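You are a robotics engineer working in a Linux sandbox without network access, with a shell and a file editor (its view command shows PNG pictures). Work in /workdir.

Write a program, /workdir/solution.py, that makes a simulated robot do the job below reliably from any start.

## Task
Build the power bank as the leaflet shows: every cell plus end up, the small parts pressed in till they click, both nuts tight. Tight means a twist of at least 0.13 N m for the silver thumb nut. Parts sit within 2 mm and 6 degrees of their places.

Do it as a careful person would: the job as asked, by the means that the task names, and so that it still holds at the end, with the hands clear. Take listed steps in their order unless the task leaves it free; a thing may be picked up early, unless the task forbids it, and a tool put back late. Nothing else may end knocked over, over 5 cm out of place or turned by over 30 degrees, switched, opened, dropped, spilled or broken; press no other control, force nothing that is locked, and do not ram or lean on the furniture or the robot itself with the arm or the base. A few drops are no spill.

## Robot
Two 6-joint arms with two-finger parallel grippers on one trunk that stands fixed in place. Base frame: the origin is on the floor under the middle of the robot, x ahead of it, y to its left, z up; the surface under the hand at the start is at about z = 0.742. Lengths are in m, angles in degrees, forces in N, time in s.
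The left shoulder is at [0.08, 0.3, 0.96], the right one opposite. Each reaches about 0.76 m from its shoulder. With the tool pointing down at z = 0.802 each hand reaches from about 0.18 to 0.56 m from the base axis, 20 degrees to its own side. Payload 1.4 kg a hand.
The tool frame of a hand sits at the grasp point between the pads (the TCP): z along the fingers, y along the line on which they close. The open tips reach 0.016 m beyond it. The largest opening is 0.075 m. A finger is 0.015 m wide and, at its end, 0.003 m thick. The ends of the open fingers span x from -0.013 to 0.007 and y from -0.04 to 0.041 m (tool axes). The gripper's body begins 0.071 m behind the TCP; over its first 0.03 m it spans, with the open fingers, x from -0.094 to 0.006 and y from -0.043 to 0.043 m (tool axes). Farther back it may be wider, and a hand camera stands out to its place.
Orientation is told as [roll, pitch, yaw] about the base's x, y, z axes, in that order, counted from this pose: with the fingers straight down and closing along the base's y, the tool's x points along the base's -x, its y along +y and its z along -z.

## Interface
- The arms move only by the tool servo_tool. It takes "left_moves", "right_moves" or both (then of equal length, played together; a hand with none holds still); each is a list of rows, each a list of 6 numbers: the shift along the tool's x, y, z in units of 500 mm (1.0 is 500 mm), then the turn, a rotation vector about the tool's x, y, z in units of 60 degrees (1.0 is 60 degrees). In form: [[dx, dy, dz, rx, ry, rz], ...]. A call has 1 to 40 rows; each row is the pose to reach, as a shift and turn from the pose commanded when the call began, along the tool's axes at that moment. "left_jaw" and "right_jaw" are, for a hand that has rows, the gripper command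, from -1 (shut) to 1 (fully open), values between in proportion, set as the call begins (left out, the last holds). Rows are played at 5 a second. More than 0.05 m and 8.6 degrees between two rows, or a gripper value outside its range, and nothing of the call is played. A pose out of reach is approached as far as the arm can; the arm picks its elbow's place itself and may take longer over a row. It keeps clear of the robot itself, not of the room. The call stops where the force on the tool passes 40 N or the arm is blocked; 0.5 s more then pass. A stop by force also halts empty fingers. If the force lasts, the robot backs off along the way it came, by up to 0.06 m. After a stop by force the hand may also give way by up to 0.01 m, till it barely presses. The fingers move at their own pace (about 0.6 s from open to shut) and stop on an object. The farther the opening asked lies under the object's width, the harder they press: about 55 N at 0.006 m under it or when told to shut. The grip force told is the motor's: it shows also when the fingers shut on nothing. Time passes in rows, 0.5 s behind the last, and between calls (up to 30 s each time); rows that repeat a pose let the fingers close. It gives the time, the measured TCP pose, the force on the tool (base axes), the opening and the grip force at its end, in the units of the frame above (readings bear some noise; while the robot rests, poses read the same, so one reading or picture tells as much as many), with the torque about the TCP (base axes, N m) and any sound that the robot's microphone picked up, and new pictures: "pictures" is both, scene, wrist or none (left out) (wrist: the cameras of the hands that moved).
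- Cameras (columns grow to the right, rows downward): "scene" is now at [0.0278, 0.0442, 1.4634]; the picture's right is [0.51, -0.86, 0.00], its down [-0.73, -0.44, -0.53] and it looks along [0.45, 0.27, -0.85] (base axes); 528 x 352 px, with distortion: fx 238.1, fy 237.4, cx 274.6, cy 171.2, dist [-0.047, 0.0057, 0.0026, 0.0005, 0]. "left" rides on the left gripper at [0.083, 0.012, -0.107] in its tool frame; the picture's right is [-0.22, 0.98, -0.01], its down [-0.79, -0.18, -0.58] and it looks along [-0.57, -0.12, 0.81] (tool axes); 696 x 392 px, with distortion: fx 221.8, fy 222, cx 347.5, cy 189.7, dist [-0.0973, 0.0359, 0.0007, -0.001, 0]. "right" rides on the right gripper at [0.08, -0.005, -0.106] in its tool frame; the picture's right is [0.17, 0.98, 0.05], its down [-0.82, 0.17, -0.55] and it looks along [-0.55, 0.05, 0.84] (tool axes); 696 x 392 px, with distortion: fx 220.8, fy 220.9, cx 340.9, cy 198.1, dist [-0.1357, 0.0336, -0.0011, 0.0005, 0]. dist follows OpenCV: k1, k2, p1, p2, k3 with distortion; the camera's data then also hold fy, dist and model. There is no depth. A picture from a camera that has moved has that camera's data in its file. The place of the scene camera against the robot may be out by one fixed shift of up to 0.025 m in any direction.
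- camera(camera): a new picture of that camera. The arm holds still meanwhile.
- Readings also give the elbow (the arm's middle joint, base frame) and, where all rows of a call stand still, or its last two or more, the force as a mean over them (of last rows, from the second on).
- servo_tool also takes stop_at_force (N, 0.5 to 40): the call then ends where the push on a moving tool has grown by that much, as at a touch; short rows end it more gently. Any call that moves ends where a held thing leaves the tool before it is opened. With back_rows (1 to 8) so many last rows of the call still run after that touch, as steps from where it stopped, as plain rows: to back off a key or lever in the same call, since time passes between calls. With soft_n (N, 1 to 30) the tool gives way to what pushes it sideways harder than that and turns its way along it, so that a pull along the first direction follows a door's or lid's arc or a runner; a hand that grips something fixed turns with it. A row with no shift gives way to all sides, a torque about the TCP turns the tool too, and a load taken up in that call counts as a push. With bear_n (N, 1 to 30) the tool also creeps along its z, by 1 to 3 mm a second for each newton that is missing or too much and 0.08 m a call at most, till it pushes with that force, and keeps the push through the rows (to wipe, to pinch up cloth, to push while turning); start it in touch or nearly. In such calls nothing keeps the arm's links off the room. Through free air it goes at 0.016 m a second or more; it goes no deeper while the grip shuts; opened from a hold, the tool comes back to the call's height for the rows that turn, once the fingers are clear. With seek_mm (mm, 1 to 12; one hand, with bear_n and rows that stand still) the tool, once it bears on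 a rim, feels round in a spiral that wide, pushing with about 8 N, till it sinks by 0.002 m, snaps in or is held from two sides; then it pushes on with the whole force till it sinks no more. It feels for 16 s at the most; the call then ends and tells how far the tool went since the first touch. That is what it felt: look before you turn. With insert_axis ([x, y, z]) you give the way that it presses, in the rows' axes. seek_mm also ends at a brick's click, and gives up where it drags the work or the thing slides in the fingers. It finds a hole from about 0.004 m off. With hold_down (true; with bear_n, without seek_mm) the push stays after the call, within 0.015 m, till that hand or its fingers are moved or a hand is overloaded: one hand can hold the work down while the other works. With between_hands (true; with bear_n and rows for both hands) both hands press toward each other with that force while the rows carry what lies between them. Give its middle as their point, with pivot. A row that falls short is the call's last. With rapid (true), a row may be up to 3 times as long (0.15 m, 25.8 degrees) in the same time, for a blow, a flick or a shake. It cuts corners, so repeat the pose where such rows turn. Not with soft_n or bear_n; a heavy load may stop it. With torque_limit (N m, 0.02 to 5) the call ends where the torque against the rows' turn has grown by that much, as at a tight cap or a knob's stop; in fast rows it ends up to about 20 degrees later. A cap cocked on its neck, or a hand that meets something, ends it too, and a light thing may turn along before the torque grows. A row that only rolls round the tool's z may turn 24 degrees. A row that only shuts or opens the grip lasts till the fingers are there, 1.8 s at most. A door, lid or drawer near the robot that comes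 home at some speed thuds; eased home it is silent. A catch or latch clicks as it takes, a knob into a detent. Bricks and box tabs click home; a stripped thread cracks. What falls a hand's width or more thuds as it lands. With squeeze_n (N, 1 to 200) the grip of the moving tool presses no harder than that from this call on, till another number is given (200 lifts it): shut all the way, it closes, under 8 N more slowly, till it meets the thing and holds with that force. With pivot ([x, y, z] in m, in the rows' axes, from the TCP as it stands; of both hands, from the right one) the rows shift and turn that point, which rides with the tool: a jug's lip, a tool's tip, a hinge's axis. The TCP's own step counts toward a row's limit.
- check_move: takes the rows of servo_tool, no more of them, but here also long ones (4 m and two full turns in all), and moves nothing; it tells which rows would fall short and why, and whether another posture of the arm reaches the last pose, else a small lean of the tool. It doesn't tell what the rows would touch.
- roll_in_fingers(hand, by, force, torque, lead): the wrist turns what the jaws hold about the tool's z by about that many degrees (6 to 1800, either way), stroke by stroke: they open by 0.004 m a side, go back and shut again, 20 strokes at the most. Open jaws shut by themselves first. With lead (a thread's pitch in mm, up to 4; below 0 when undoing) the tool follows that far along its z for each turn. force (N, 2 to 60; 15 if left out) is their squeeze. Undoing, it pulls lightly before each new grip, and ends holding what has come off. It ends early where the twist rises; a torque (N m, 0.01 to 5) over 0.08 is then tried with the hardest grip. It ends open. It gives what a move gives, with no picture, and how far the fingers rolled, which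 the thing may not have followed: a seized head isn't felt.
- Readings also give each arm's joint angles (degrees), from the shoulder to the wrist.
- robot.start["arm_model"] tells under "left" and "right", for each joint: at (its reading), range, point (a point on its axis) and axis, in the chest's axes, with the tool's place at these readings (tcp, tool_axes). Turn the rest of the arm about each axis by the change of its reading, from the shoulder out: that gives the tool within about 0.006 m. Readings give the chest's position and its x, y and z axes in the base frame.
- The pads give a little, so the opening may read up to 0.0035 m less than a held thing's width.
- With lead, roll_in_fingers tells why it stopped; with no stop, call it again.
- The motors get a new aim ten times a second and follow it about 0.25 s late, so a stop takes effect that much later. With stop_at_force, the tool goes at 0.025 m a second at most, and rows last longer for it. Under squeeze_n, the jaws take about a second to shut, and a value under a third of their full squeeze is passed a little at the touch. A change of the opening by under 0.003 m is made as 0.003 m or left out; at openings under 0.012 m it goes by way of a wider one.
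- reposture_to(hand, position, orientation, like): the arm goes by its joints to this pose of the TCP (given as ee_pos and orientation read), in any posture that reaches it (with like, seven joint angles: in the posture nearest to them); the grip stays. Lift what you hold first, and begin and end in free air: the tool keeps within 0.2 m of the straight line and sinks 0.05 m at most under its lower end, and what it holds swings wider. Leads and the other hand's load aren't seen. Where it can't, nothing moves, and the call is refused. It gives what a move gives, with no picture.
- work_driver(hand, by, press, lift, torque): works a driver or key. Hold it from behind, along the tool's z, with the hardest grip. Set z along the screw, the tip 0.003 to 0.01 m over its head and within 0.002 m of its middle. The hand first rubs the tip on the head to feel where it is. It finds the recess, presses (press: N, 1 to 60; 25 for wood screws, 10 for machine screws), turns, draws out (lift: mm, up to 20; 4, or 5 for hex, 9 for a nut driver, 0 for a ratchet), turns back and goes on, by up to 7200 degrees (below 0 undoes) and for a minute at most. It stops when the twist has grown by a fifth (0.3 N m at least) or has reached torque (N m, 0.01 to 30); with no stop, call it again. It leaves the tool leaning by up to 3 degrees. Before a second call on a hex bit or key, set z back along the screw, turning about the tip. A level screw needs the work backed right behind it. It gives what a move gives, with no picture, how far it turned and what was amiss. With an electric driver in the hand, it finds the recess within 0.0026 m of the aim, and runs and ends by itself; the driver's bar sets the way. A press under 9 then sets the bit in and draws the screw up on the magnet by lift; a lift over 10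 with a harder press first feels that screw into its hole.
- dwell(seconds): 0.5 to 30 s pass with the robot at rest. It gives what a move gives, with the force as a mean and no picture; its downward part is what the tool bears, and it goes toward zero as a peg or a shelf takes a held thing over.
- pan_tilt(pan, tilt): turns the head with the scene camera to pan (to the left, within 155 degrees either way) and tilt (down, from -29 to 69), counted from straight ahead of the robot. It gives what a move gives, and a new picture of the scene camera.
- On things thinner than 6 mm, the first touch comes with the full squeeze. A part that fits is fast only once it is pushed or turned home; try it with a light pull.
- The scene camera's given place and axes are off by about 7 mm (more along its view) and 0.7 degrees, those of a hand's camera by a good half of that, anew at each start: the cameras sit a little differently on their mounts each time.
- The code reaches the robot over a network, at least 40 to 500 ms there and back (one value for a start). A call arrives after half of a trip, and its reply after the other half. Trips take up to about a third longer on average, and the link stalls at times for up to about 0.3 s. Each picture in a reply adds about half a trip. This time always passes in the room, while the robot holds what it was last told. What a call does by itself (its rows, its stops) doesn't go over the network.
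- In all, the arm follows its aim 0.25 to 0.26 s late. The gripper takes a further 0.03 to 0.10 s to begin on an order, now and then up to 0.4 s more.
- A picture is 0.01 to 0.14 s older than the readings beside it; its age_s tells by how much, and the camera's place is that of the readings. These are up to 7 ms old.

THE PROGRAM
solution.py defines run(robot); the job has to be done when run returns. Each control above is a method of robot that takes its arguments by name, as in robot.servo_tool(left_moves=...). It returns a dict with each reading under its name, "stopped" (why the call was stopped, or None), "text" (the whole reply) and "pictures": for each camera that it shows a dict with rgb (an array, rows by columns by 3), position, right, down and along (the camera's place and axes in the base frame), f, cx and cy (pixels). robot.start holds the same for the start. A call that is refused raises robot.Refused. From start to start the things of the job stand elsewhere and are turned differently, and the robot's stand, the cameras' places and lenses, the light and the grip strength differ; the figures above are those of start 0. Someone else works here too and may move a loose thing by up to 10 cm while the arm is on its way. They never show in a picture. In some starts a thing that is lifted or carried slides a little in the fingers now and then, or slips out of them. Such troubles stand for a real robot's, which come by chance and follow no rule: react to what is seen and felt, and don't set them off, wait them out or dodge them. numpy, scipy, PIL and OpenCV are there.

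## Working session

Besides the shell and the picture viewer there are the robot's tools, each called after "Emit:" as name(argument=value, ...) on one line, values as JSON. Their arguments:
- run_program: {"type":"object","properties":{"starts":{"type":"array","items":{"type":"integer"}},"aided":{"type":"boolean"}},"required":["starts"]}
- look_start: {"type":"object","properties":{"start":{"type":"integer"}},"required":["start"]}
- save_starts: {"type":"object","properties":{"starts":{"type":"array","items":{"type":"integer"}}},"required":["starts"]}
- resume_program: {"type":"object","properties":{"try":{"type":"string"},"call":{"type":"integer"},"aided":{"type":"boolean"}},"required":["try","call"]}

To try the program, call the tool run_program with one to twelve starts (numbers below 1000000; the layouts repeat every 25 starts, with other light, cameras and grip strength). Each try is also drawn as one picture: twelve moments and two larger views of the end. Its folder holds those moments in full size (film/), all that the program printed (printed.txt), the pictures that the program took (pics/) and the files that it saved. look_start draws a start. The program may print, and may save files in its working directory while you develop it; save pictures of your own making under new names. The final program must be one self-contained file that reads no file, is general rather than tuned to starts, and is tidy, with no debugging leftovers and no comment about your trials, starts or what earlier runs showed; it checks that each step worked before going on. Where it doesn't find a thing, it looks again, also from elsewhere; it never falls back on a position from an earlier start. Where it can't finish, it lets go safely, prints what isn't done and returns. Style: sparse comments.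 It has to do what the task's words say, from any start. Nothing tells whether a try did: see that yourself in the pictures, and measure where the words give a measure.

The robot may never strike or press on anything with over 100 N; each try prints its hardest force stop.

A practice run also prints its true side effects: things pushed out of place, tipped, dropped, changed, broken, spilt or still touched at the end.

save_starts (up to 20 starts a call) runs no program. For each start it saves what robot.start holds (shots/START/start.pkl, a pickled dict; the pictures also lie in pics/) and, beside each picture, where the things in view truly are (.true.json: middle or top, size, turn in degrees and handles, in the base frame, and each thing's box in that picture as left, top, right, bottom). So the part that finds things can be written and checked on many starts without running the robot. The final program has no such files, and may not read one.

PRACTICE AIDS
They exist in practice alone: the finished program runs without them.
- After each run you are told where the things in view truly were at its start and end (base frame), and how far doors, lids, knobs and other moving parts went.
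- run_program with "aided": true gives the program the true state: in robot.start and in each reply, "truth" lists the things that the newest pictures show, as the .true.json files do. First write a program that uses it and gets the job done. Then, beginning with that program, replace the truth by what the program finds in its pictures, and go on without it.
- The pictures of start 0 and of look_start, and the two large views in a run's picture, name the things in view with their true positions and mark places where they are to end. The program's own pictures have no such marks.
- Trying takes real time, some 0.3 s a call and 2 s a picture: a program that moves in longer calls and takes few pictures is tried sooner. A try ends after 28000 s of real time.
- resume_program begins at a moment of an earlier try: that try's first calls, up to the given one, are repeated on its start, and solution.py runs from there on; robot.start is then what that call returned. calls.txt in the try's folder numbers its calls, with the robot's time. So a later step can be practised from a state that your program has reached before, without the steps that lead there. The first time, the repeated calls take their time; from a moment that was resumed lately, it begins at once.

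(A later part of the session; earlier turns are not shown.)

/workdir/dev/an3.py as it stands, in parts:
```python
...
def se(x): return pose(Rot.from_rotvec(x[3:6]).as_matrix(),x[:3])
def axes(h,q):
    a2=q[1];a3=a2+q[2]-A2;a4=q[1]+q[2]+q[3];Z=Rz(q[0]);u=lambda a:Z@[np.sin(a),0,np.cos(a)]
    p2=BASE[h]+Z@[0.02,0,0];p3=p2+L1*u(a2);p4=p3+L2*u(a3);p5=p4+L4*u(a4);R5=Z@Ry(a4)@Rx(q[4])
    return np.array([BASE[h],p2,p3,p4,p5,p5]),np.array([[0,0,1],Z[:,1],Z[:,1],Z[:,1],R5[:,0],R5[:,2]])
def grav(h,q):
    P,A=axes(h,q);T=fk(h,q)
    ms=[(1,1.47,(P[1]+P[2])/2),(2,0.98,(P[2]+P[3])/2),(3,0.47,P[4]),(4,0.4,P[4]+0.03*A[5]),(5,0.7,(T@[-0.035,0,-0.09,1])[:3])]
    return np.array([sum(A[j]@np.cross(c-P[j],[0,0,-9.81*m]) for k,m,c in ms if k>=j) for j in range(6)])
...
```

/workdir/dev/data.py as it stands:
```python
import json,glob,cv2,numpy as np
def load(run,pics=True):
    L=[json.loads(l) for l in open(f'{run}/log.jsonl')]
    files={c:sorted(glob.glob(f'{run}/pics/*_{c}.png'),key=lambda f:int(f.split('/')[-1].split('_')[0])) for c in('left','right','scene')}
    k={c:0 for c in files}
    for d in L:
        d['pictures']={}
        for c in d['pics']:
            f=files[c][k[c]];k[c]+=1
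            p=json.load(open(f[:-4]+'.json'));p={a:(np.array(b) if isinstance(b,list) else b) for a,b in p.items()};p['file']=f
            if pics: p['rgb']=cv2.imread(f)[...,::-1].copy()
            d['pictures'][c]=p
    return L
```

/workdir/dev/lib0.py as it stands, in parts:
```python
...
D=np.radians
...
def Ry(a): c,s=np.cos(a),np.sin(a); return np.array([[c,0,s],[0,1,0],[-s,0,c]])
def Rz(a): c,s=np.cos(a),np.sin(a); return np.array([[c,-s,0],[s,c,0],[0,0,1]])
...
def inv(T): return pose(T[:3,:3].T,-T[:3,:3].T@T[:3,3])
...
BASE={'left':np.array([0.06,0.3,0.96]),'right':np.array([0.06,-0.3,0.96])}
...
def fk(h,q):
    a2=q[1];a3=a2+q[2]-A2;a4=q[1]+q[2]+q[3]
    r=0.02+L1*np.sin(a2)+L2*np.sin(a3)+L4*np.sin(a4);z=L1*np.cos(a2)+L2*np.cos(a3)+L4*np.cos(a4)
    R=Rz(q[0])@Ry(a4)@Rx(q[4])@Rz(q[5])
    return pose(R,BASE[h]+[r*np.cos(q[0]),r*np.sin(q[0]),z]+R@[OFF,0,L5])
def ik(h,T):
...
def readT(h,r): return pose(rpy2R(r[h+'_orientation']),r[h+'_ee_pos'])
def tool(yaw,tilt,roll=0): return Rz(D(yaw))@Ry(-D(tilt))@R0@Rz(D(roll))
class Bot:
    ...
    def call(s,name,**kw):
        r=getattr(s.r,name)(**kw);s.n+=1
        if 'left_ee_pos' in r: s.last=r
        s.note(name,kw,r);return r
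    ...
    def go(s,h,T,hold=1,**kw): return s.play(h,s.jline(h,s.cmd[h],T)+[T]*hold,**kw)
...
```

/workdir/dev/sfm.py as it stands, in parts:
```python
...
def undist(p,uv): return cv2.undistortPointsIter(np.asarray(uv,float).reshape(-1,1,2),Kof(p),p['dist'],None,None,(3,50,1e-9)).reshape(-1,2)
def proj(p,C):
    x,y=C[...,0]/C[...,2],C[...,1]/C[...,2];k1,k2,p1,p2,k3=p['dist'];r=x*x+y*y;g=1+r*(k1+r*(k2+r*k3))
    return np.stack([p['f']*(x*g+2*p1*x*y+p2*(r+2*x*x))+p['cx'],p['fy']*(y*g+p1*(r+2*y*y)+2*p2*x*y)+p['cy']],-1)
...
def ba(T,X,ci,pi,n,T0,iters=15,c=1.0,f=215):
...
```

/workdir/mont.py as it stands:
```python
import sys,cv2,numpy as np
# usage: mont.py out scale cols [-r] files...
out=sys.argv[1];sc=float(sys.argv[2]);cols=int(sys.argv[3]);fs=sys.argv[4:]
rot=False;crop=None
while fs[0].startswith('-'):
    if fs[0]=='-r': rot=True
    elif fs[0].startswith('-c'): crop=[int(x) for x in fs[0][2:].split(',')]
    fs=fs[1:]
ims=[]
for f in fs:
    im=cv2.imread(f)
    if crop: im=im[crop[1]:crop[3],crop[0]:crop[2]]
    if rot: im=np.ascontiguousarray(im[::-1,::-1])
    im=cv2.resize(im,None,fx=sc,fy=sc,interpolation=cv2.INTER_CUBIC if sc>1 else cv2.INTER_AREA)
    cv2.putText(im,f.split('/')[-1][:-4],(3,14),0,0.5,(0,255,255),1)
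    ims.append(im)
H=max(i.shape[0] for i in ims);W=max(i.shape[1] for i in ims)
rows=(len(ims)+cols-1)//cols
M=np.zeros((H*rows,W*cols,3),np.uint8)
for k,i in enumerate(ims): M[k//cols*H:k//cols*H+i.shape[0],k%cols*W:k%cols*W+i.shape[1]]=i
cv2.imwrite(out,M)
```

```bash
cd /workdir
cat > dev/sfm2.py <<'E'
from sfm import *
HP=5
GR=np.stack(np.meshgrid(np.arange(-HP,HP+1),np.arange(-HP,HP+1)),-1).reshape(-1,2).astype(float)
WT=np.exp(-(GR**2).sum(1)/(2*3.2**2));WT/=WT.sum()
def samp(g,uv):
    sh=uv.shape[:-1];u=uv.reshape(-1,sh[-1],2).astype(np.float32)
    return np.concatenate([cv2.remap(g,a[...,0],a[...,1],cv2.INTER_CUBIC,borderMode=cv2.BORDER_REPLICATE) for a in np.array_split(u,len(u)//30000+1)]).reshape(sh)
def nrm(a):
    a=a-(a*WT).sum(-1,keepdims=True);s=np.sqrt((a*a*WT).sum(-1,keepdims=True))+1e-6;return a/s,s
class W:
    def __init__(s,p,T,m): s.p=p;s.T=T;s.g=cv2.GaussianBlur(cv2.cvtColor(p['rgb'],cv2.COLOR_RGB2GRAY).astype(np.float32),(0,0),0.6);s.m=m
    def pr(s,X):
        C=(X-s.T[:3,3])@s.T[:3,:3];bad=(C[...,2]<0.02)|(np.hypot(C[...,0],C[...,1])>2.2*C[...,2]);C[bad]=[0,0,1];uv=proj(s.p,C);uv[bad]=-99;return uv
    def ok(s,uv):
        H,Wd=s.m.shape;i=np.clip(np.round(uv).astype(int),0,[Wd-1,H-1]);return (uv[...,0]>7)&(uv[...,1]>7)&(uv[...,0]<Wd-8)&(uv[...,1]<H-8)&(s.m[i[...,1],i[...,0]]>0)
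    def ray(s,uv): n=undist(s.p,uv);return np.c_[n,np.ones(len(n))]@s.T[:3,:3].T
    def jac(s,X,B): return np.stack([(s.pr(X+B[...,k,:]*5e-4)-s.pr(X-B[...,k,:]*5e-4)) for k in(0,1)],-1)
def align(v,uv,tm):
    uv=uv.copy();tm,_=nrm(tm)
    for it in range(8):
        P=uv[:,None]+GR;a,s=nrm(samp(v.g,P));J=np.stack([(samp(v.g,P+d)-samp(v.g,P-d))/s for d in(np.array([.5,0]),np.array([0,.5]))],-1)
        J-=(J*WT[:,None]).sum(1,keepdims=True);J-=a[...,None]*(J*(a*WT)[...,None]).sum(1,keepdims=True)
        H=np.einsum('nki,nkj,k->nij',J,J,WT)+1e-4*np.eye(2);uv+=np.clip(np.linalg.solve(H,np.einsum('nki,nk,k->ni',J,tm-a,WT)[...,None])[...,0],-1,1)
    return uv,(a*tm*WT).sum(1)
def main(run):
    L=load(run);S,_,z0=pickle.load(open(run+'/sfm.pkl','rb'))
    P=[(h,d['pictures'][h]) for d in L for h in d['pictures']];mask={'scene':np.full((352,528),255,np.uint8)}
    for h in('left','right'):
        A=np.array([cv2.cvtColor(p['rgb'],cv2.COLOR_RGB2GRAY) for a,p in P if a==h][:38]);mask[h]=255-255*cv2.dilate((np.percentile(A,70,axis=0)<85).astype(np.uint8),np.ones((15,15)))
    V=[W(p,s[6],mask[h]) for (h,p),s in zip(P,S)];T0=np.array([s[5] for s in S])
    X=np.zeros((0,3));B=np.zeros((0,2,3));ref=np.zeros(0,int);uv0=np.zeros((0,2))
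    flat=np.array([[1.,0,0],[0,1,0]]);lean=flat@(Rz(D(-8))@Ry(-D(50))).T
    for i in list(range(4,40,3))+list(range(65,100,3)):
        v=V[i];m=v.m.copy()
        for u in v.pr(X): cv2.circle(m,(int(u[0]),int(u[1])),5,0,-1)
        u=cv2.goodFeaturesToTrack(v.g,150,0.01,7,mask=m,blockSize=5)[:,0];u=u[v.ok(u)];r=v.ray(u);k=r[:,2]<-0.2;u,r=u[k],r[k]
        for Bk,zs in((flat,np.arange(-0.02,0.04,0.002)),(lean,np.arange(0.0,0.2,0.003))):
            Xs=v.T[:3,3]+r[:,None]*((z0+zs-v.T[2,3])/r[:,2:])[...,None];Ai=np.linalg.inv(v.jac(Xs,Bk)+1e-6*np.eye(2));tm,_=nrm(samp(v.g,u[:,None]+GR));sc=0
            for j in range(max(4,i-5),i+6):
                if j==i: continue
                w=V[j];uu=w.pr(Xs);a,_=nrm(samp(w.g,uu[:,:,None]+GR@(w.jac(Xs,Bk)@Ai).transpose(0,1,3,2)));sc=sc+np.maximum((a*tm[:,None]*WT).sum(-1)-0.6,0)*w.ok(uu)
            x=Xs[np.arange(len(u)),sc.argmax(1)];k=(sc.max(1)>0.7)&((x[:,0]>0.71)==(Bk is lean))&(np.linalg.norm(x-v.T[:3,3],axis=1)<0.6)
            X=np.r_[X,x[k]];B=np.r_[B,np.tile(Bk,(k.sum(),1,1))];ref=np.r_[ref,[i]*k.sum()].astype(int);uv0=np.r_[uv0,u[k]]
    for rnd in range(3):
        obs=[]
        Ar=np.zeros((len(X),2,2))
        for i in set(ref): Ar[ref==i]=V[i].jac(X[ref==i],B[ref==i])
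        for j,w in enumerate(V):
            uu=w.pr(X);A=Ar@np.linalg.inv(w.jac(X,B)+1e-6*np.eye(2));sv=np.linalg.svd(A,compute_uv=False);k=np.nonzero(w.ok(uu)&(sv[:,0]<(2.0 if P[j][0]!='scene' else 3))&(sv[:,1]>0.5))[0]
            if not len(k): continue
            tm=np.zeros((len(k),len(GR)))
            for i in set(ref[k]): a=ref[k]==i;tm[a]=samp(V[i].g,uv0[k[a]][:,None]+GR@A[k[a]].transpose(0,2,1))
            u,c=align(w,uu[k],tm);g=(c>0.93)&(np.linalg.norm(u-uu[k],axis=1)<3)
            if g.any(): obs.append(np.c_[np.full(g.sum(),j),k[g],undist(w.p,u[g]),u[g]])
        obs=np.concatenate(obs);obs=obs[np.bincount(obs[:,1].astype(int))[obs[:,1].astype(int)]>4];ci,pi=obs[:,0].astype(int),obs[:,1].astype(int)
        T=np.array([v.T for v in V])
        for c in(1,0.3): T,X,e=ba(T,X,ci,pi,obs[:,2:4],T0,4,c)
        for v,t in zip(V,T): v.T=t
        print(len(X),len(obs),np.percentile(e,[50,90]),np.percentile(np.bincount(ci),[0,10,50]))
    cnt=np.bincount(ci,minlength=len(V))
    pickle.dump(([s[:6]+(v.T,c*2,s[8]) for s,v,c in zip(S,V,cnt)],X,z0,obs,B),open(run+'/sfm2.pkl','wb'))
if __name__=='__main__': main(sys.argv[1])
E
export OMP_NUM_THREADS=1 OPENBLAS_NUM_THREADS=1; time (python3 dev/sfm2.py runs/007_start2 & python3 dev/sfm2.py runs/007_start24; wait)
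cat > dev/an5.py <<'E'
from an3 import *
for run in('runs/007_start2','runs/007_start24'):
  V,X,z0=pickle.load(open(run+'/sfm2.pkl','rb'))[:3]
  S=[(h,ik(h,Tt) if ik(h,Tt) is not None else q,Tt,ik(h,Tc),t0,t) for h,n,q,Tt,Tc,t0,t,cnt,f in V[4:] if h!='scene' and cnt>60]
  G=[grav(s[0],s[1]) for s in S];M={}
  for H in BASE:
    m=np.array([inv(s[2])@s[4] for s in S if s[0]==H]);M[H]=pose(Rot.from_matrix(m[:,:3,:3]).mean().as_matrix(),m[:,:3,3].mean(0))
  Ji=[]
  def dqs(x):
    out=[]
    for h,q,Tt,qc,t0,t in S:
        y=x[7:37] if h=='left' else x[37:];t=t.copy();t[:3,3]=(t[:3,3]-[0.4,0,1])*(1+x[6])+[0.4,0,1]
        Tr=se(x[:6])@t@inv(M[h])@inv(se(y[:6]));qq=q+y[6:12]
        for _ in range(2):
            Tq=Tt@inv(fk(h,q))@fk(h,qq);P,A=axes(h,qq);J=np.c_[np.cross(A,Tq[:3,3]-P),A].T
            qq=qq+np.linalg.solve(J,np.r_[Tr[:3,3]-Tq[:3,3],Rot.from_matrix(Tr[:3,:3]@Tq[:3,:3].T).as_rotvec()])
        out.append(qq-q)
    return np.array(out)
  isl=np.array([s[0]=='left' for s in S]);G=np.array(G);E=np.array([s[3]-s[1] for s in S])
  def model(x):
    Y=np.where(isl[:,None],x[7:37],x[37:]);return Y[:,6:12]+Y[:,12:18]*G+Y[:,18:24]*np.tanh(G/0.05)*[0,0,0,1,1,1]+Y[:,24:30]*np.tanh(E/D(0.2))
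  x=np.zeros(67)
  f=lambda x:np.r_[((dqs(x)-model(x))/D([0.1,0.05,0.08,0.08,0.08,0.08])).ravel(),x[:7]/0.05,x[7:]/np.tile([0.003]*3+[0.005]*3+[0.05]*6+[0.01]*18,2)]
  x=least_squares(f,x,loss='soft_l1',x_scale=0.01,max_nfev=8).x
  print(run,'world',x[:3]*1000,np.degrees(x[3:6]),x[6]*100)
  Dq=dqs(x);R=np.degrees(Dq-model(x))
  for k,y in((isl,x[7:37]),(~isl,x[37:])): print(y[:3]*1000,np.degrees(y[3:6]),'\n',np.degrees(y[6:].reshape(4,6)),'\nres',R[k].std(0))
  pickle.dump((x,Dq,G,E,isl,S,M),open(run+'/kin.pkl','wb'))
E
time python3 dev/an5.py
```

```text
754 15014 [0.17 0.84] [  2.   64.5 115. ]
754 15276 [0.17 0.85] [ 11.   73.5 116. ]
754 15423 [0.17 0.85] [ 40.   74.5 117. ]
910 23948 [0.15 0.82] [  2.  122.5 181. ]
910 25106 [0.15 0.81] [  2.  143.5 185.5]
910 25282 [0.15 0.81] [  9. 144. 188.]
runs/007_start2 world [ 0.25 -0.95  0.13] [-0.04 -0.02  0.15] -0.0038912782032301503
[-5.86  1.72 -2.34] [0.03 0.12 0.05] 
 [[ 0.03  0.01 -0.01  0.05  0.05  0.05]
 [-0.    0.09 -0.05  0.02  0.    0.  ]
 [-0.   -0.    0.    0.05 -0.    0.  ]
 [ 0.    0.    0.01  0.    0.02 -0.01]] 
res [0.34 0.46 0.52 0.48 0.38 0.47]
[ 3.63 -1.36  1.28] [-0.05 -0.07 -0.05] 
 [[ 0.04 -0.01  0.03 -0.03 -0.04 -0.05]
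 [-0.   -0.13  0.16 -0.02  0.   -0.  ]
 [-0.    0.    0.   -0.04  0.01 -0.  ]
 [ 0.01 -0.01 -0.    0.    0.01  0.  ]] 
res [1.03 1.82 2.94 1.87 0.59 1.06]
runs/007_start24 world [-1.98 -1.63 -2.03] [ 0.13 -0.07 -0.07] -0.054326589938130505
[ 2.87 -3.29 -0.36] [-0.07 -0.07 -0.03] 
 [[-0.03 -0.01  0.   -0.02 -0.04 -0.04]
 [-0.   -0.04  0.02 -0.   -0.   -0.  ]
 [ 0.    0.   -0.   -0.02 -0.   -0.  ]
 [ 0.    0.    0.   -0.01  0.    0.01]] 
res [0.49 0.65 0.83 0.6  0.32 0.54]
[-2.32  2.75 -2.36] [0.05 0.07 0.02] 
 [[-0.04  0.02  0.03  0.05  0.02  0.03]
 [ 0.    0.09  0.13  0.01 -0.   -0.  ]
 [ 0.    0.    0.    0.03 -0.   -0.  ]
 [-0.    0.   -0.    0.    0.    0.01]] 
res [0.35 0.5  0.8  0.47 0.26 0.35]
real	0m32.872s
user	0m57.298s
sys	0m0.846s

real	0m33.069s
user	0m32.934s
sys	0m0.040s
```

```bash
cd /workdir; cat >> dev/data.py <<'E'
def gn(f,x,it=5,c=2.0,eps=1e-6):
    x=np.array(x,float)
    for k in range(it):
        r=f(x);J=np.array([(f(x+eps*e)-r)/eps for e in np.eye(len(x))]).T
        w=1/np.sqrt(1+(r/c)**2) if k>1 and c else np.ones(len(r))
        x=x-np.linalg.lstsq(J*w[:,None],r*w,rcond=None)[0]
    return x
def scatter(panels,out,cols=6,w=300,h=220):
    M=np.full((h*((len(panels)+cols-1)//cols),w*cols,3),255,np.uint8)
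    for k,(name,x,y) in enumerate(panels):
        im=M[k//cols*h:(k//cols+1)*h,k%cols*w:(k%cols+1)*w];x=np.array(x);y=np.array(y);lo,hi=np.percentile(y,[2,98]);lo,hi=lo-(hi-lo)*.2,hi+(hi-lo)*.2
        for i,(a,b) in enumerate(zip(x,y)): cv2.circle(im,(int(8+(a-x.min())/(np.ptp(x)+1e-9)*(w-16)),int(h-8-(b-lo)/(hi-lo+1e-9)*(h-30))),2,(200,0,0),-1)
        cv2.putText(im,f'{name} x[{x.min():.2f},{x.max():.2f}] y[{lo:.2f},{hi:.2f}]',(2,12),0,0.4,(0,0,0));cv2.rectangle(im,(0,0),(w,h),(0,0,0))
    cv2.imwrite(out,M)
E
sed -i "s/x=least_squares(f,x.*/x=gn(f,x)/" dev/an5.py; python3 dev/an5.py
cat > dev/an6.py <<'E'
from an3 import *
pan=[]
x,Dq,G,E,isl,S,M=pickle.load(open('runs/007_start24/kin.pkl','rb'))
for k in(isl,~isl):
    pan+=[(f'E{j+1}',np.degrees(E[k,j]).clip(-2,2),np.degrees(Dq[k,j])) for j in range(6)]
    pan+=[(f'G{j+1}',G[k,j] if j else np.arange(k.sum()),np.degrees(Dq[k,j])) for j in range(6)]
scatter(pan,'v/a.png',w=270,h=190)
E
python3 dev/an6.py
```

```text
runs/007_start2 world [ 8.59  0.69 -6.81] [0.38 0.03 2.2 ] 1.3752717685326925
[-5.6   0.72  1.29] [ 0.26 -0.22  0.  ] 
 [[ 1.73  0.68 -0.7   0.66  0.83  0.83]
 [-0.    0.04  0.16 -0.    0.67  0.01]
 [ 0.   -0.   -0.    0.17  0.15 -0.02]
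 [-0.19 -0.04 -0.01 -0.02 -0.06 -0.06]] 
res [0.1  0.11 0.18 0.16 0.07 0.06]
[-4.83 -2.59 -1.21] [ 0.23 -0.39 -0.01] 
 [[ 1.1   0.49  0.07 -3.42 -1.69 -5.03]
 [ 0.    0.03  0.07  0.11  0.25  0.  ]
 [-0.   -0.    0.    0.12  0.08  0.11]
 [-0.18 -0.05 -0.01  0.02 -0.06 -0.03]] 
res [0.11 0.72 1.25 0.6  0.07 0.06]
runs/007_start24 world [-16.89 -11.37   3.3 ] [-0.27  0.69 -0.36] -1.0504112390242686
[-0.98 -1.73 -6.37] [-0.43 -0.43 -0.  ] 
 [[-1.63 -0.1   0.49 -1.32 -1.02 -1.78]
 [-0.    0.06 -0.05  0.23  0.32 -0.02]
 [ 0.    0.   -0.    0.06  0.05  0.05]
 [-0.15 -0.04 -0.    0.01 -0.07 -0.03]] 
res [0.1  0.1  0.2  0.18 0.06 0.06]
[0.31 3.97 0.  ] [-0.37  0.23 -0.02] 
 [[-1.18  0.34 -0.02  1.75  0.52  0.3 ]
 [ 0.    0.05  0.02  0.19 -0.   -0.02]
 [-0.   -0.   -0.    0.18  0.06  0.11]
 [-0.11 -0.05  0.02  0.01 -0.03 -0.02]] 
res [0.15 0.17 0.35 0.21 0.11 0.13]
```

View /workdir/v/a.png

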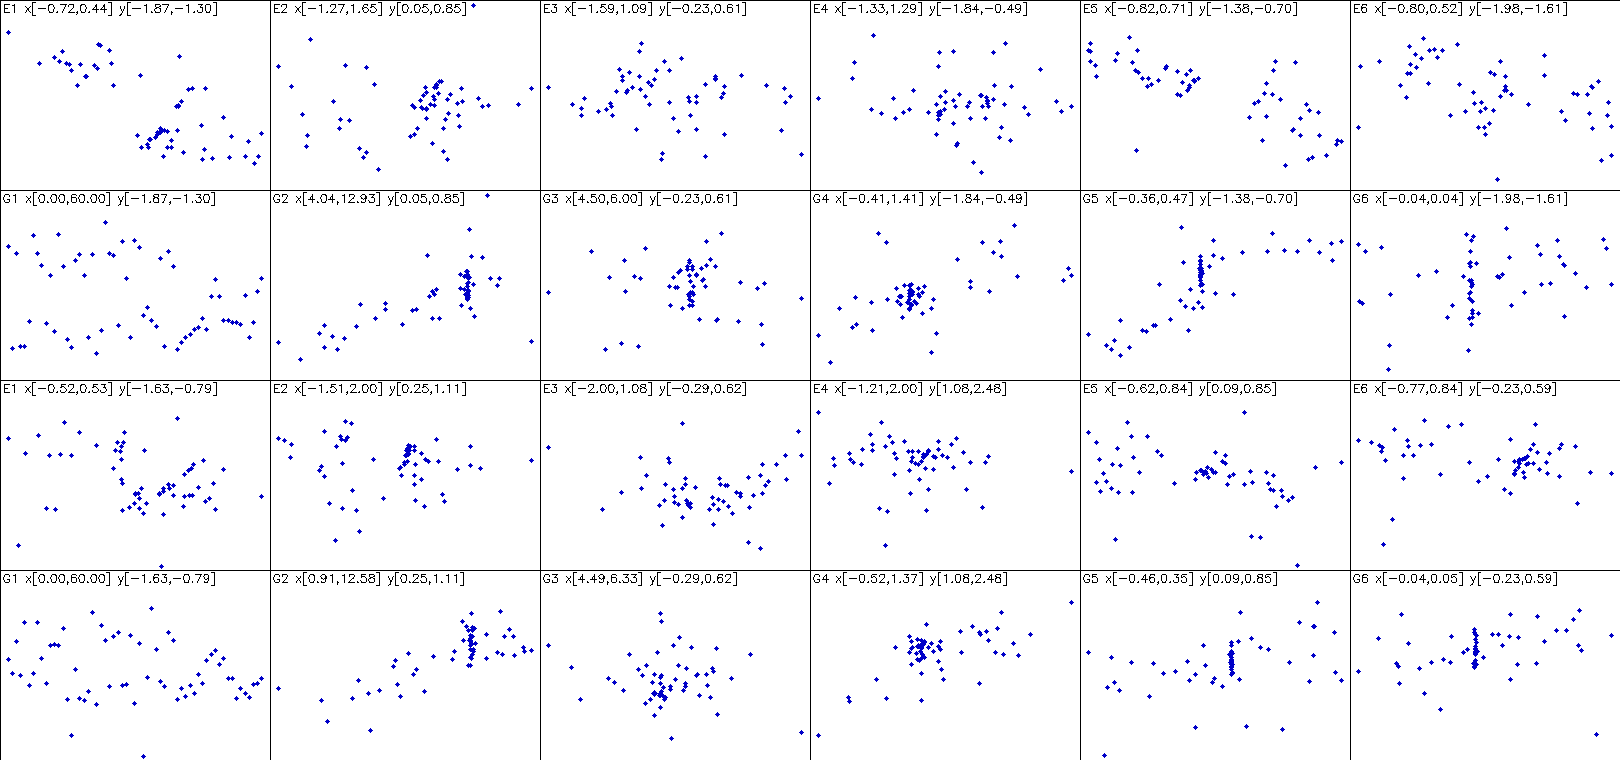

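```bash
cd /workdir; cat > solution.py <<'E'
import sys; sys.path.insert(0,'/workdir/dev')
from lib0 import *
np.set_printoptions(precision=2,suppress=True,linewidth=200)
def run(robot):
    b=Bot(robot)
    park={'left':pose(tool(60,10),[0.2,0.55,1.0]),'right':pose(tool(-60,10),[0.2,-0.55,1.0])}
    for h in park: b.go(h,park[h])
    b.go('right',pose(tool(75,72),[0.33,-0.14,1.0]))
    for jaw in(1,0,-1,1): b.go('right',b.cmd['right'],hold=5,right_jaw=jaw,pictures='wrist')
    for yaw,tilt,jaw,p in((-15,0,1,[0.33,0.0,0.88]),(-15,0,-1,[0.33,-0.03,0.89]),(-60,0,-1,[0.35,0.02,0.88]),(-105,0,-1,[0.36,0.04,0.87]),(-105,0,1,[0.36,0.04,0.87]),(-105,45,1,[0.36,-0.05,0.91]),(-105,90,1,[0.36,-0.05,0.91]),(-105,100,-0.5,[0.36,-0.06,0.91]),(-15,20,-0.5,[0.35,0.0,0.88]),(30,0,-0.5,[0.35,0.02,0.87]),(60,0,-0.5,[0.36,0.04,0.86]),(60,0,1,[0.36,0.04,0.86])):
        T=pose(tool(yaw,tilt),p)
        if ik('left',T) is None: print('no',yaw,tilt);continue
        b.go('left',pose(p=[0,0.08,0])@b.cmd['left']);b.go('left',pose(p=[0,0.08,0])@T)
        b.go('left',T,hold=5,left_jaw=jaw);b.call('camera',camera='right')
    b.call('camera',camera='scene')
E
```

```text
(no output)
```

Emit:
run_program(starts=[2], aided=true)

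```text
start 2: the program ran to its end; ended at 87 s after 52 calls; force stops 0; side effects: none; picture: runs/009_start2/film.png
truly, at the start (base frame, m): pink round cell middle [0.579, 0.262, 0.77], turned -67.0 degrees; pink round cell middle [0.526, 0.172, 0.77], turned 69.0 degrees; pink round cell middle [0.396, 0.24, 0.765], turned -170.0 degrees; pink round cell middle [0.605, 0.307, 0.77], turned -25.0 degrees; green round cell middle [0.481, 0.198, 0.77], turned -76.0 degrees; green round cell middle [0.507, 0.243, 0.77], turned -180.0 degrees; green round cell middle [0.493, 0.307, 0.765], turned 133.0 degrees; green round cell middle [0.553, 0.217, 0.77], turned 55.0 degrees; teal case sleeve middle [0.671, 0.271, 0.768], turned 60.0 degrees; yellow contact plate middle [0.569, -0.159, 0.746], turned 90.0 degrees; black top plate middle [0.648, 0.093, 0.746], turned 121.0 degrees; blue charge board middle [0.494, -0.126, 0.746], turned -107.0 degrees; white port block middle [0.506, -0.289, 0.742], turned -125.0 degrees; square lamp chip middle [0.486, -0.254, 0.746], turned 101.0 degrees; silver thumb nut middle [0.555, 0.13, 0.738], turned -19.0 degrees; silver thumb nut middle [0.466, -0.203, 0.742], turned 91.0 degrees
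truly, at the end (base frame, m): pink round cell middle [0.579, 0.262, 0.77], turned -67.0 degrees; pink round cell middle [0.526, 0.172, 0.77], turned 69.0 degrees; pink round cell middle [0.396, 0.24, 0.765], turned -170.0 degrees; pink round cell middle [0.605, 0.307, 0.77], turned -25.0 degrees; green round cell middle [0.481, 0.198, 0.77], turned -76.0 degrees; green round cell middle [0.507, 0.243, 0.77], turned -180.0 degrees; green round cell middle [0.493, 0.307, 0.765], turned 133.0 degrees; green round cell middle [0.553, 0.217, 0.77], turned 55.0 degrees; teal case sleeve middle [0.671, 0.271, 0.768], turned 60.0 degrees; yellow contact plate middle [0.569, -0.159, 0.746], turned 90.0 degrees; black top plate middle [0.648, 0.093, 0.746], turned 121.0 degrees; blue charge board middle [0.494, -0.126, 0.746], turned -107.0 degrees; white port block middle [0.506, -0.289, 0.742], turned -125.0 degrees; square lamp chip middle [0.486, -0.254, 0.746], turned 101.0 degrees; silver thumb nut middle [0.555, 0.13, 0.738], turned -19.0 degrees; silver thumb nut middle [0.466, -0.203, 0.742], turned 91.0 degrees
no -105 100
```

```bash
cd /workdir; F=$(ls runs/009_start2/pics/*_right.png | tail -n +6); python3 mont.py v/a.png 1.3 4 -r -c170,0,530,260 $F
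```

```text
(no output)
```

View /workdir/v/a.png

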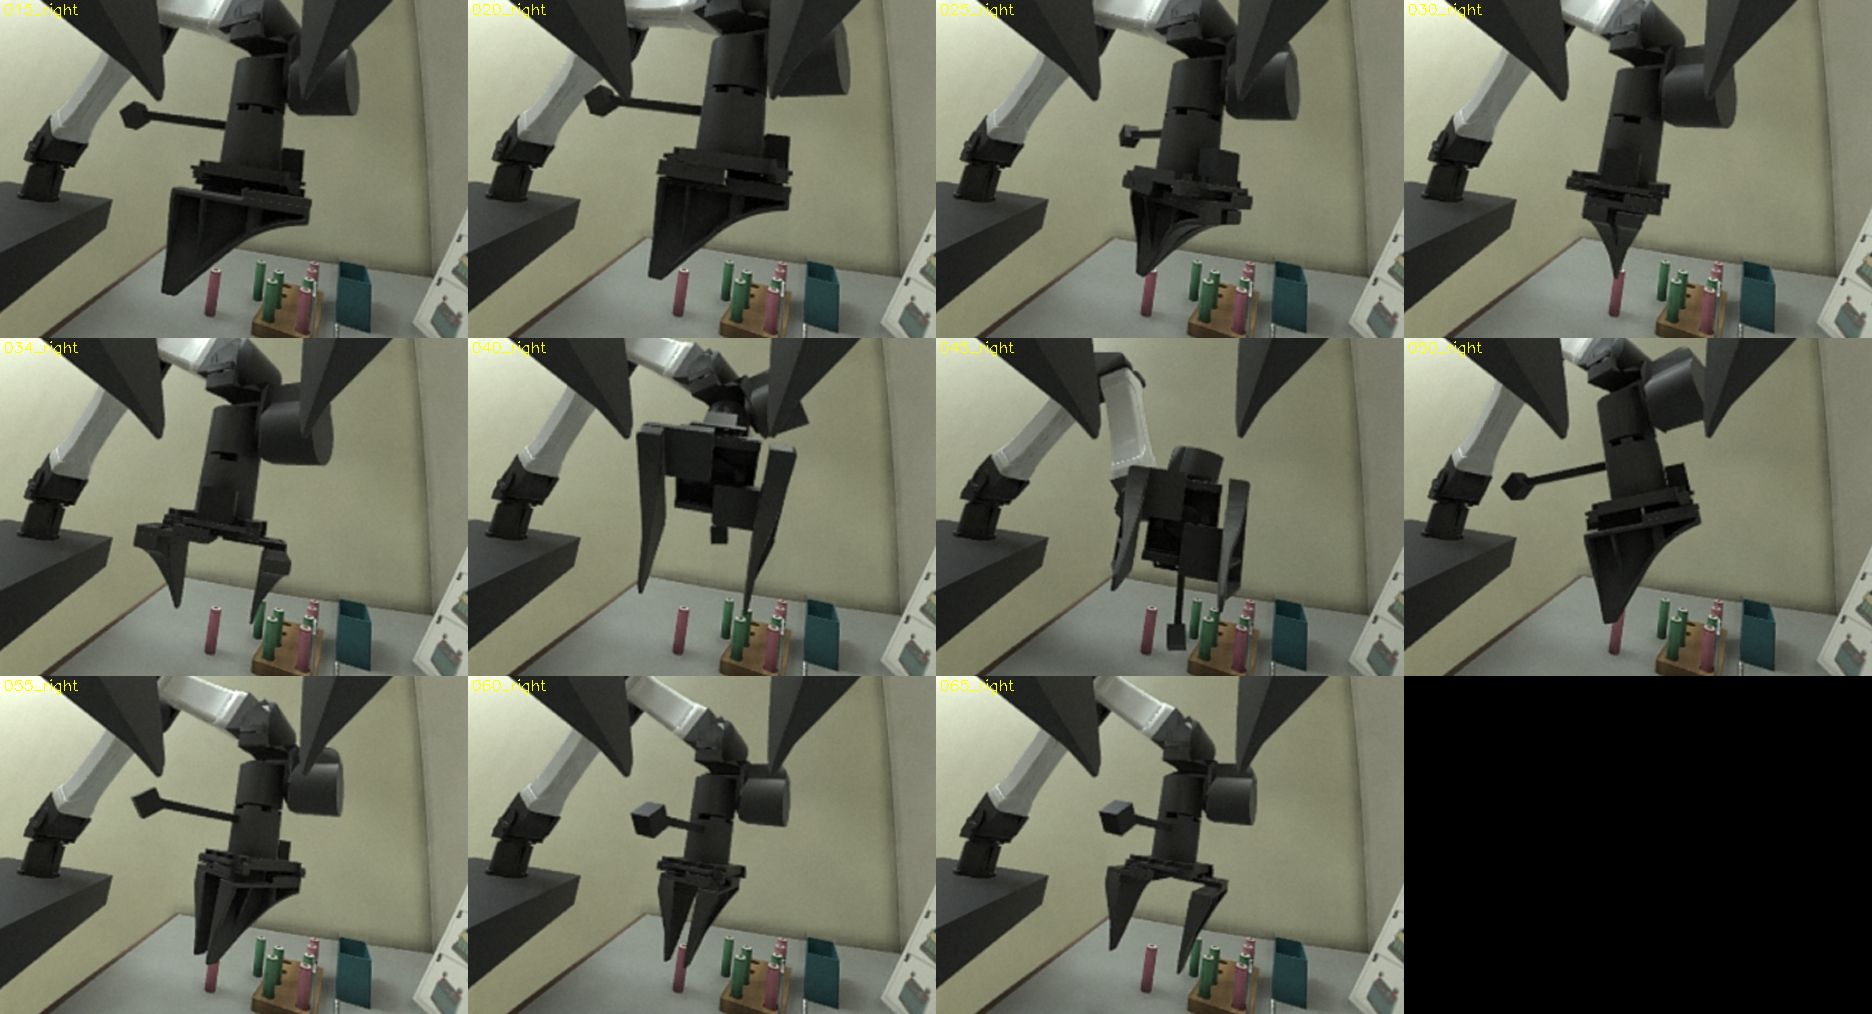

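```bash
cd /workdir; cat > dev/an7.py <<'E'
from an3 import *
x,Dq,G,E,isl,S,M=pickle.load(open('runs/007_start2/kin.pkl','rb'))
def true(h,d):
    y=x[7:37] if h=='left' else x[37:];q=ik(h,readT(h,d));g=grav(h,q);e=ik(h,np.array(d['cmd'][h]))-q
    T=fk(h,q+y[6:12]+y[12:18]*g+y[18:24]*np.tanh(g/0.05)*[0,0,0,1,1,1]+y[24:30]*np.tanh(e/D(0.2)));return T,T@se(y[:6])@M[h]
L=[d for d in load('runs/009_start2') if 'right' in d['pictures']]
def rect(d,plane,ar,zr,val,sc=5):
    Tl,_=true('left',d);_,C=true('right',d);p=d['pictures']['right']
    a,z=np.meshgrid(np.arange(*ar,1/sc),np.arange(*zr,1/sc));P=np.stack([a,a*0+val,z] if plane=='xz' else [a*0+val,a,z],-1)/1000;A=inv(C)@Tl
    uv=proj(p,P@A[:3,:3].T+A[:3,3]).astype(np.float32);im=cv2.remap(p['rgb'][...,::-1].copy(),uv[...,0],uv[...,1],cv2.INTER_CUBIC);im=(255*(im/255.)**0.6).astype(np.uint8)
    for v in range(ar[0],ar[1],10):
        for w in range(zr[0],zr[1],10): cv2.circle(im,((v-ar[0])*sc,(w-zr[0])*sc),3 if v==0 and w==0 else 1,(0,0,255),-1)
        cv2.putText(im,str(v),((v-ar[0])*sc-8,10),0,0.35,(255,0,0))
    for w in range(zr[0],zr[1],10): cv2.putText(im,str(w),(0,(w-zr[0])*sc+4),0,0.35,(255,0,0))
    return im
a=np.hstack([rect(L[6],'xz',(-110,20),(-100,30),-3),rect(L[8],'yz',(-50,50),(-100,30),0)])
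own=np.vstack([cv2.resize((255*(L[k]['pictures']['right']['rgb'][170:330,200:520,::-1][::-1,::-1]/255.)**0.6).astype(np.uint8),(650,325),interpolation=cv2.INTER_CUBIC) for k in(1,3)])
cv2.imwrite('v/a.png',np.hstack([a,own]));print([d['right_finger_gap'] for d in L[:5]],[d['left_finger_gap'] for d in L[5:]])
E
python3 dev/an7.py
```

```text
Traceback (most recent call last):
  File "/workdir/dev/an7.py", line 16, in <module>
    a=np.hstack([rect(L[6],'xz',(-110,20),(-100,30),-3),rect(L[8],'yz',(-50,50),(-100,30),0)])
                 ~~~~^^^^^^^^^^^^^^^^^^^^^^^^^^^^^^^^^^
  File "/workdir/dev/an7.py", line 8, in rect
    Tl,_=true('left',d);_,C=true('right',d);p=d['pictures']['right']
         ~~~~^^^^^^^^^^
  File "/workdir/dev/an7.py", line 4, in true
    y=x[7:37] if h=='left' else x[37:];q=ik(h,readT(h,d));g=grav(h,q);e=ik(h,np.array(d['cmd'][h]))-q
                                              ~~~~~^^^^^
  File "/workdir/dev/lib0.py", line 34, in readT
    def readT(h,r): return pose(rpy2R(r[h+'_orientation']),r[h+'_ee_pos'])
                                      ~^^^^^^^^^^^^^^^^^^
KeyError: 'left_orientation'
```

View /workdir/v/a.png

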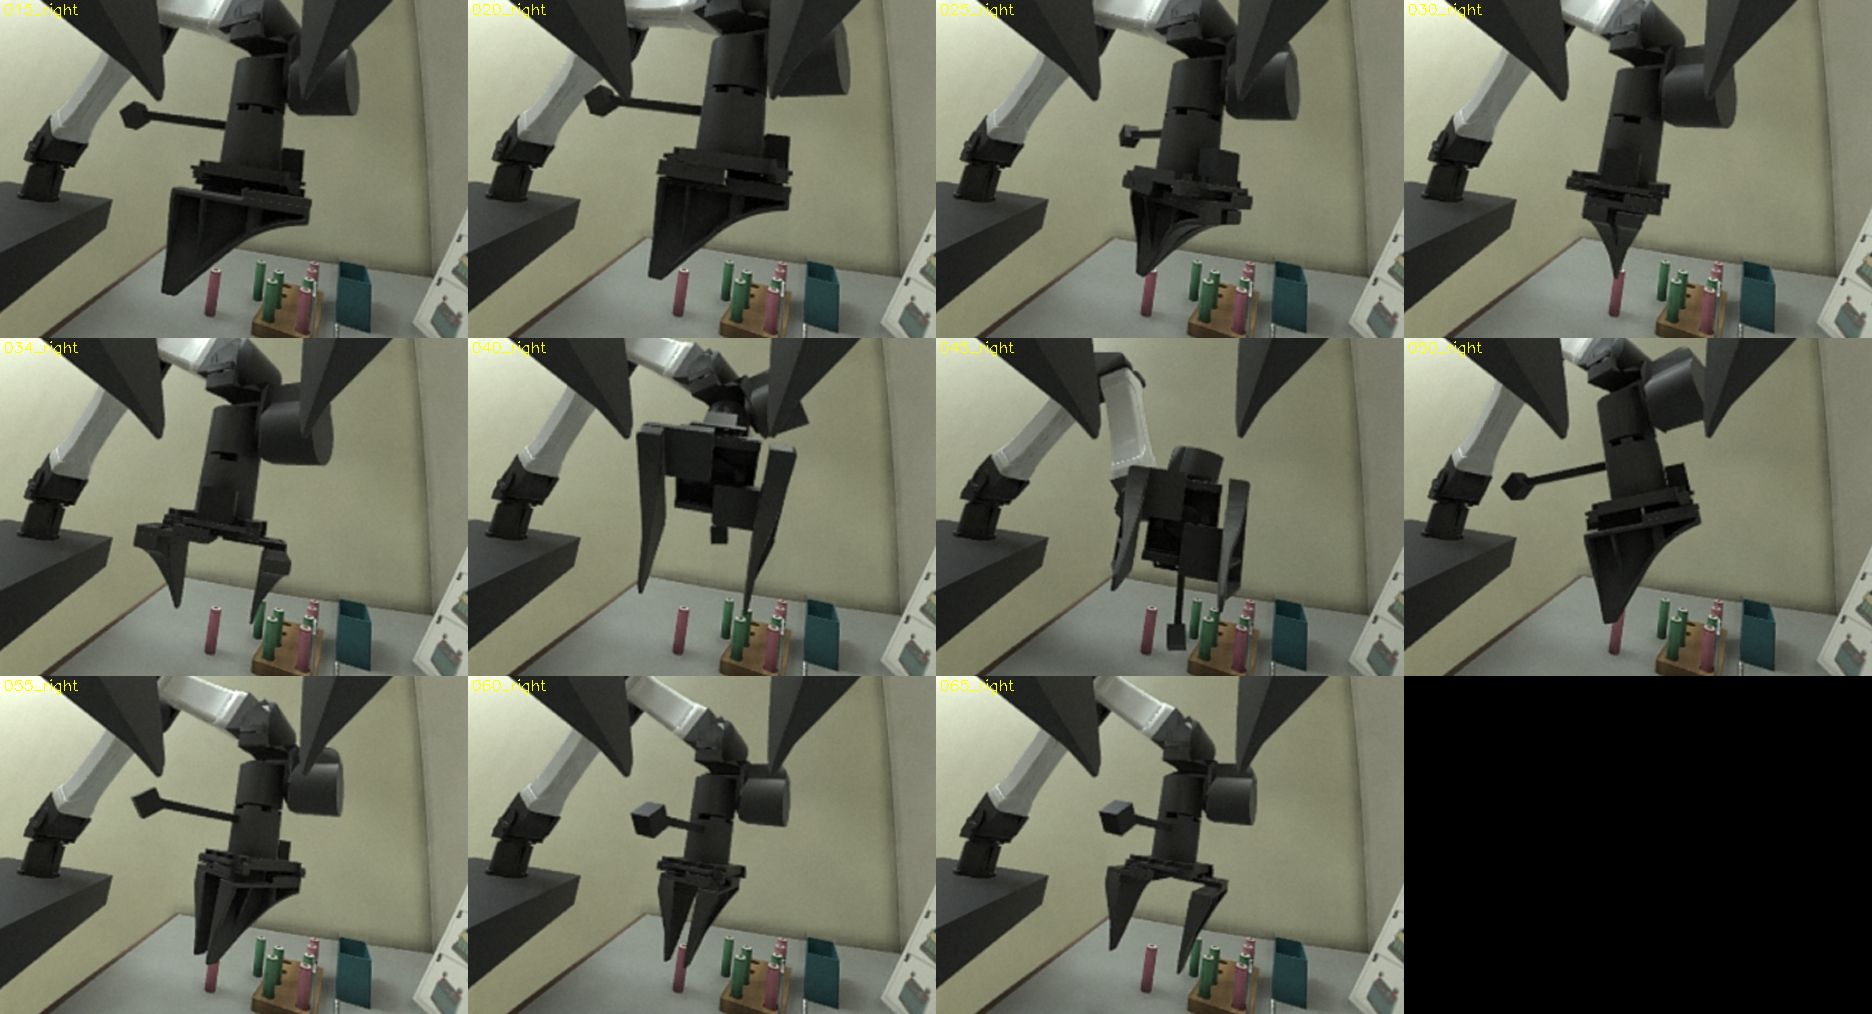

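```bash
cd /workdir; grep '"camera"' runs/009_start2/log.jsonl | head -1 | cut -c1-400; grep -c . runs/009_start2/log.jsonl; python3 - <<'E'
import re
s=open('dev/data.py').read()
s=s.replace("    for d in L:\n        d['pictures']={}","    prev={}\n    for d in L:\n        for a in prev:\n            if a.startswith(('left_','right_')): d.setdefault(a,prev[a])\n        prev=d\n        d['pictures']={}")
open('dev/data.py','w').write(s)
E
rm v/a.png; python3 dev/an7.py
```

```text
{"stopped": null, "text": "taken", "taken": "", "truth": [{"name": "pink round cell", "centre": [0.579, 0.262, 0.77], "size": [0.019, 0.019, 0.068], "yaw": -67.0, "tilt": 0, "foot_top_z": [0.736, 0.804]}, {"name": "pink round cell", "centre": [0.526, 0.172, 0.77], "size": [0.019, 0.019, 0.068], "yaw": 69.0, "tilt": 0, "foot_top_z": [0.736, 0.804]}, {"name": "pink round cell", "centre": [0.396, 0.2
53
[0.0749, 0.0749, 0.0381, 0.0, 0.0749] [0.0749, 0.0, 0.0, 0.0, 0.0749, 0.0749, 0.0749, 0.0189, 0.0189, 0.0189, 0.0749]
```

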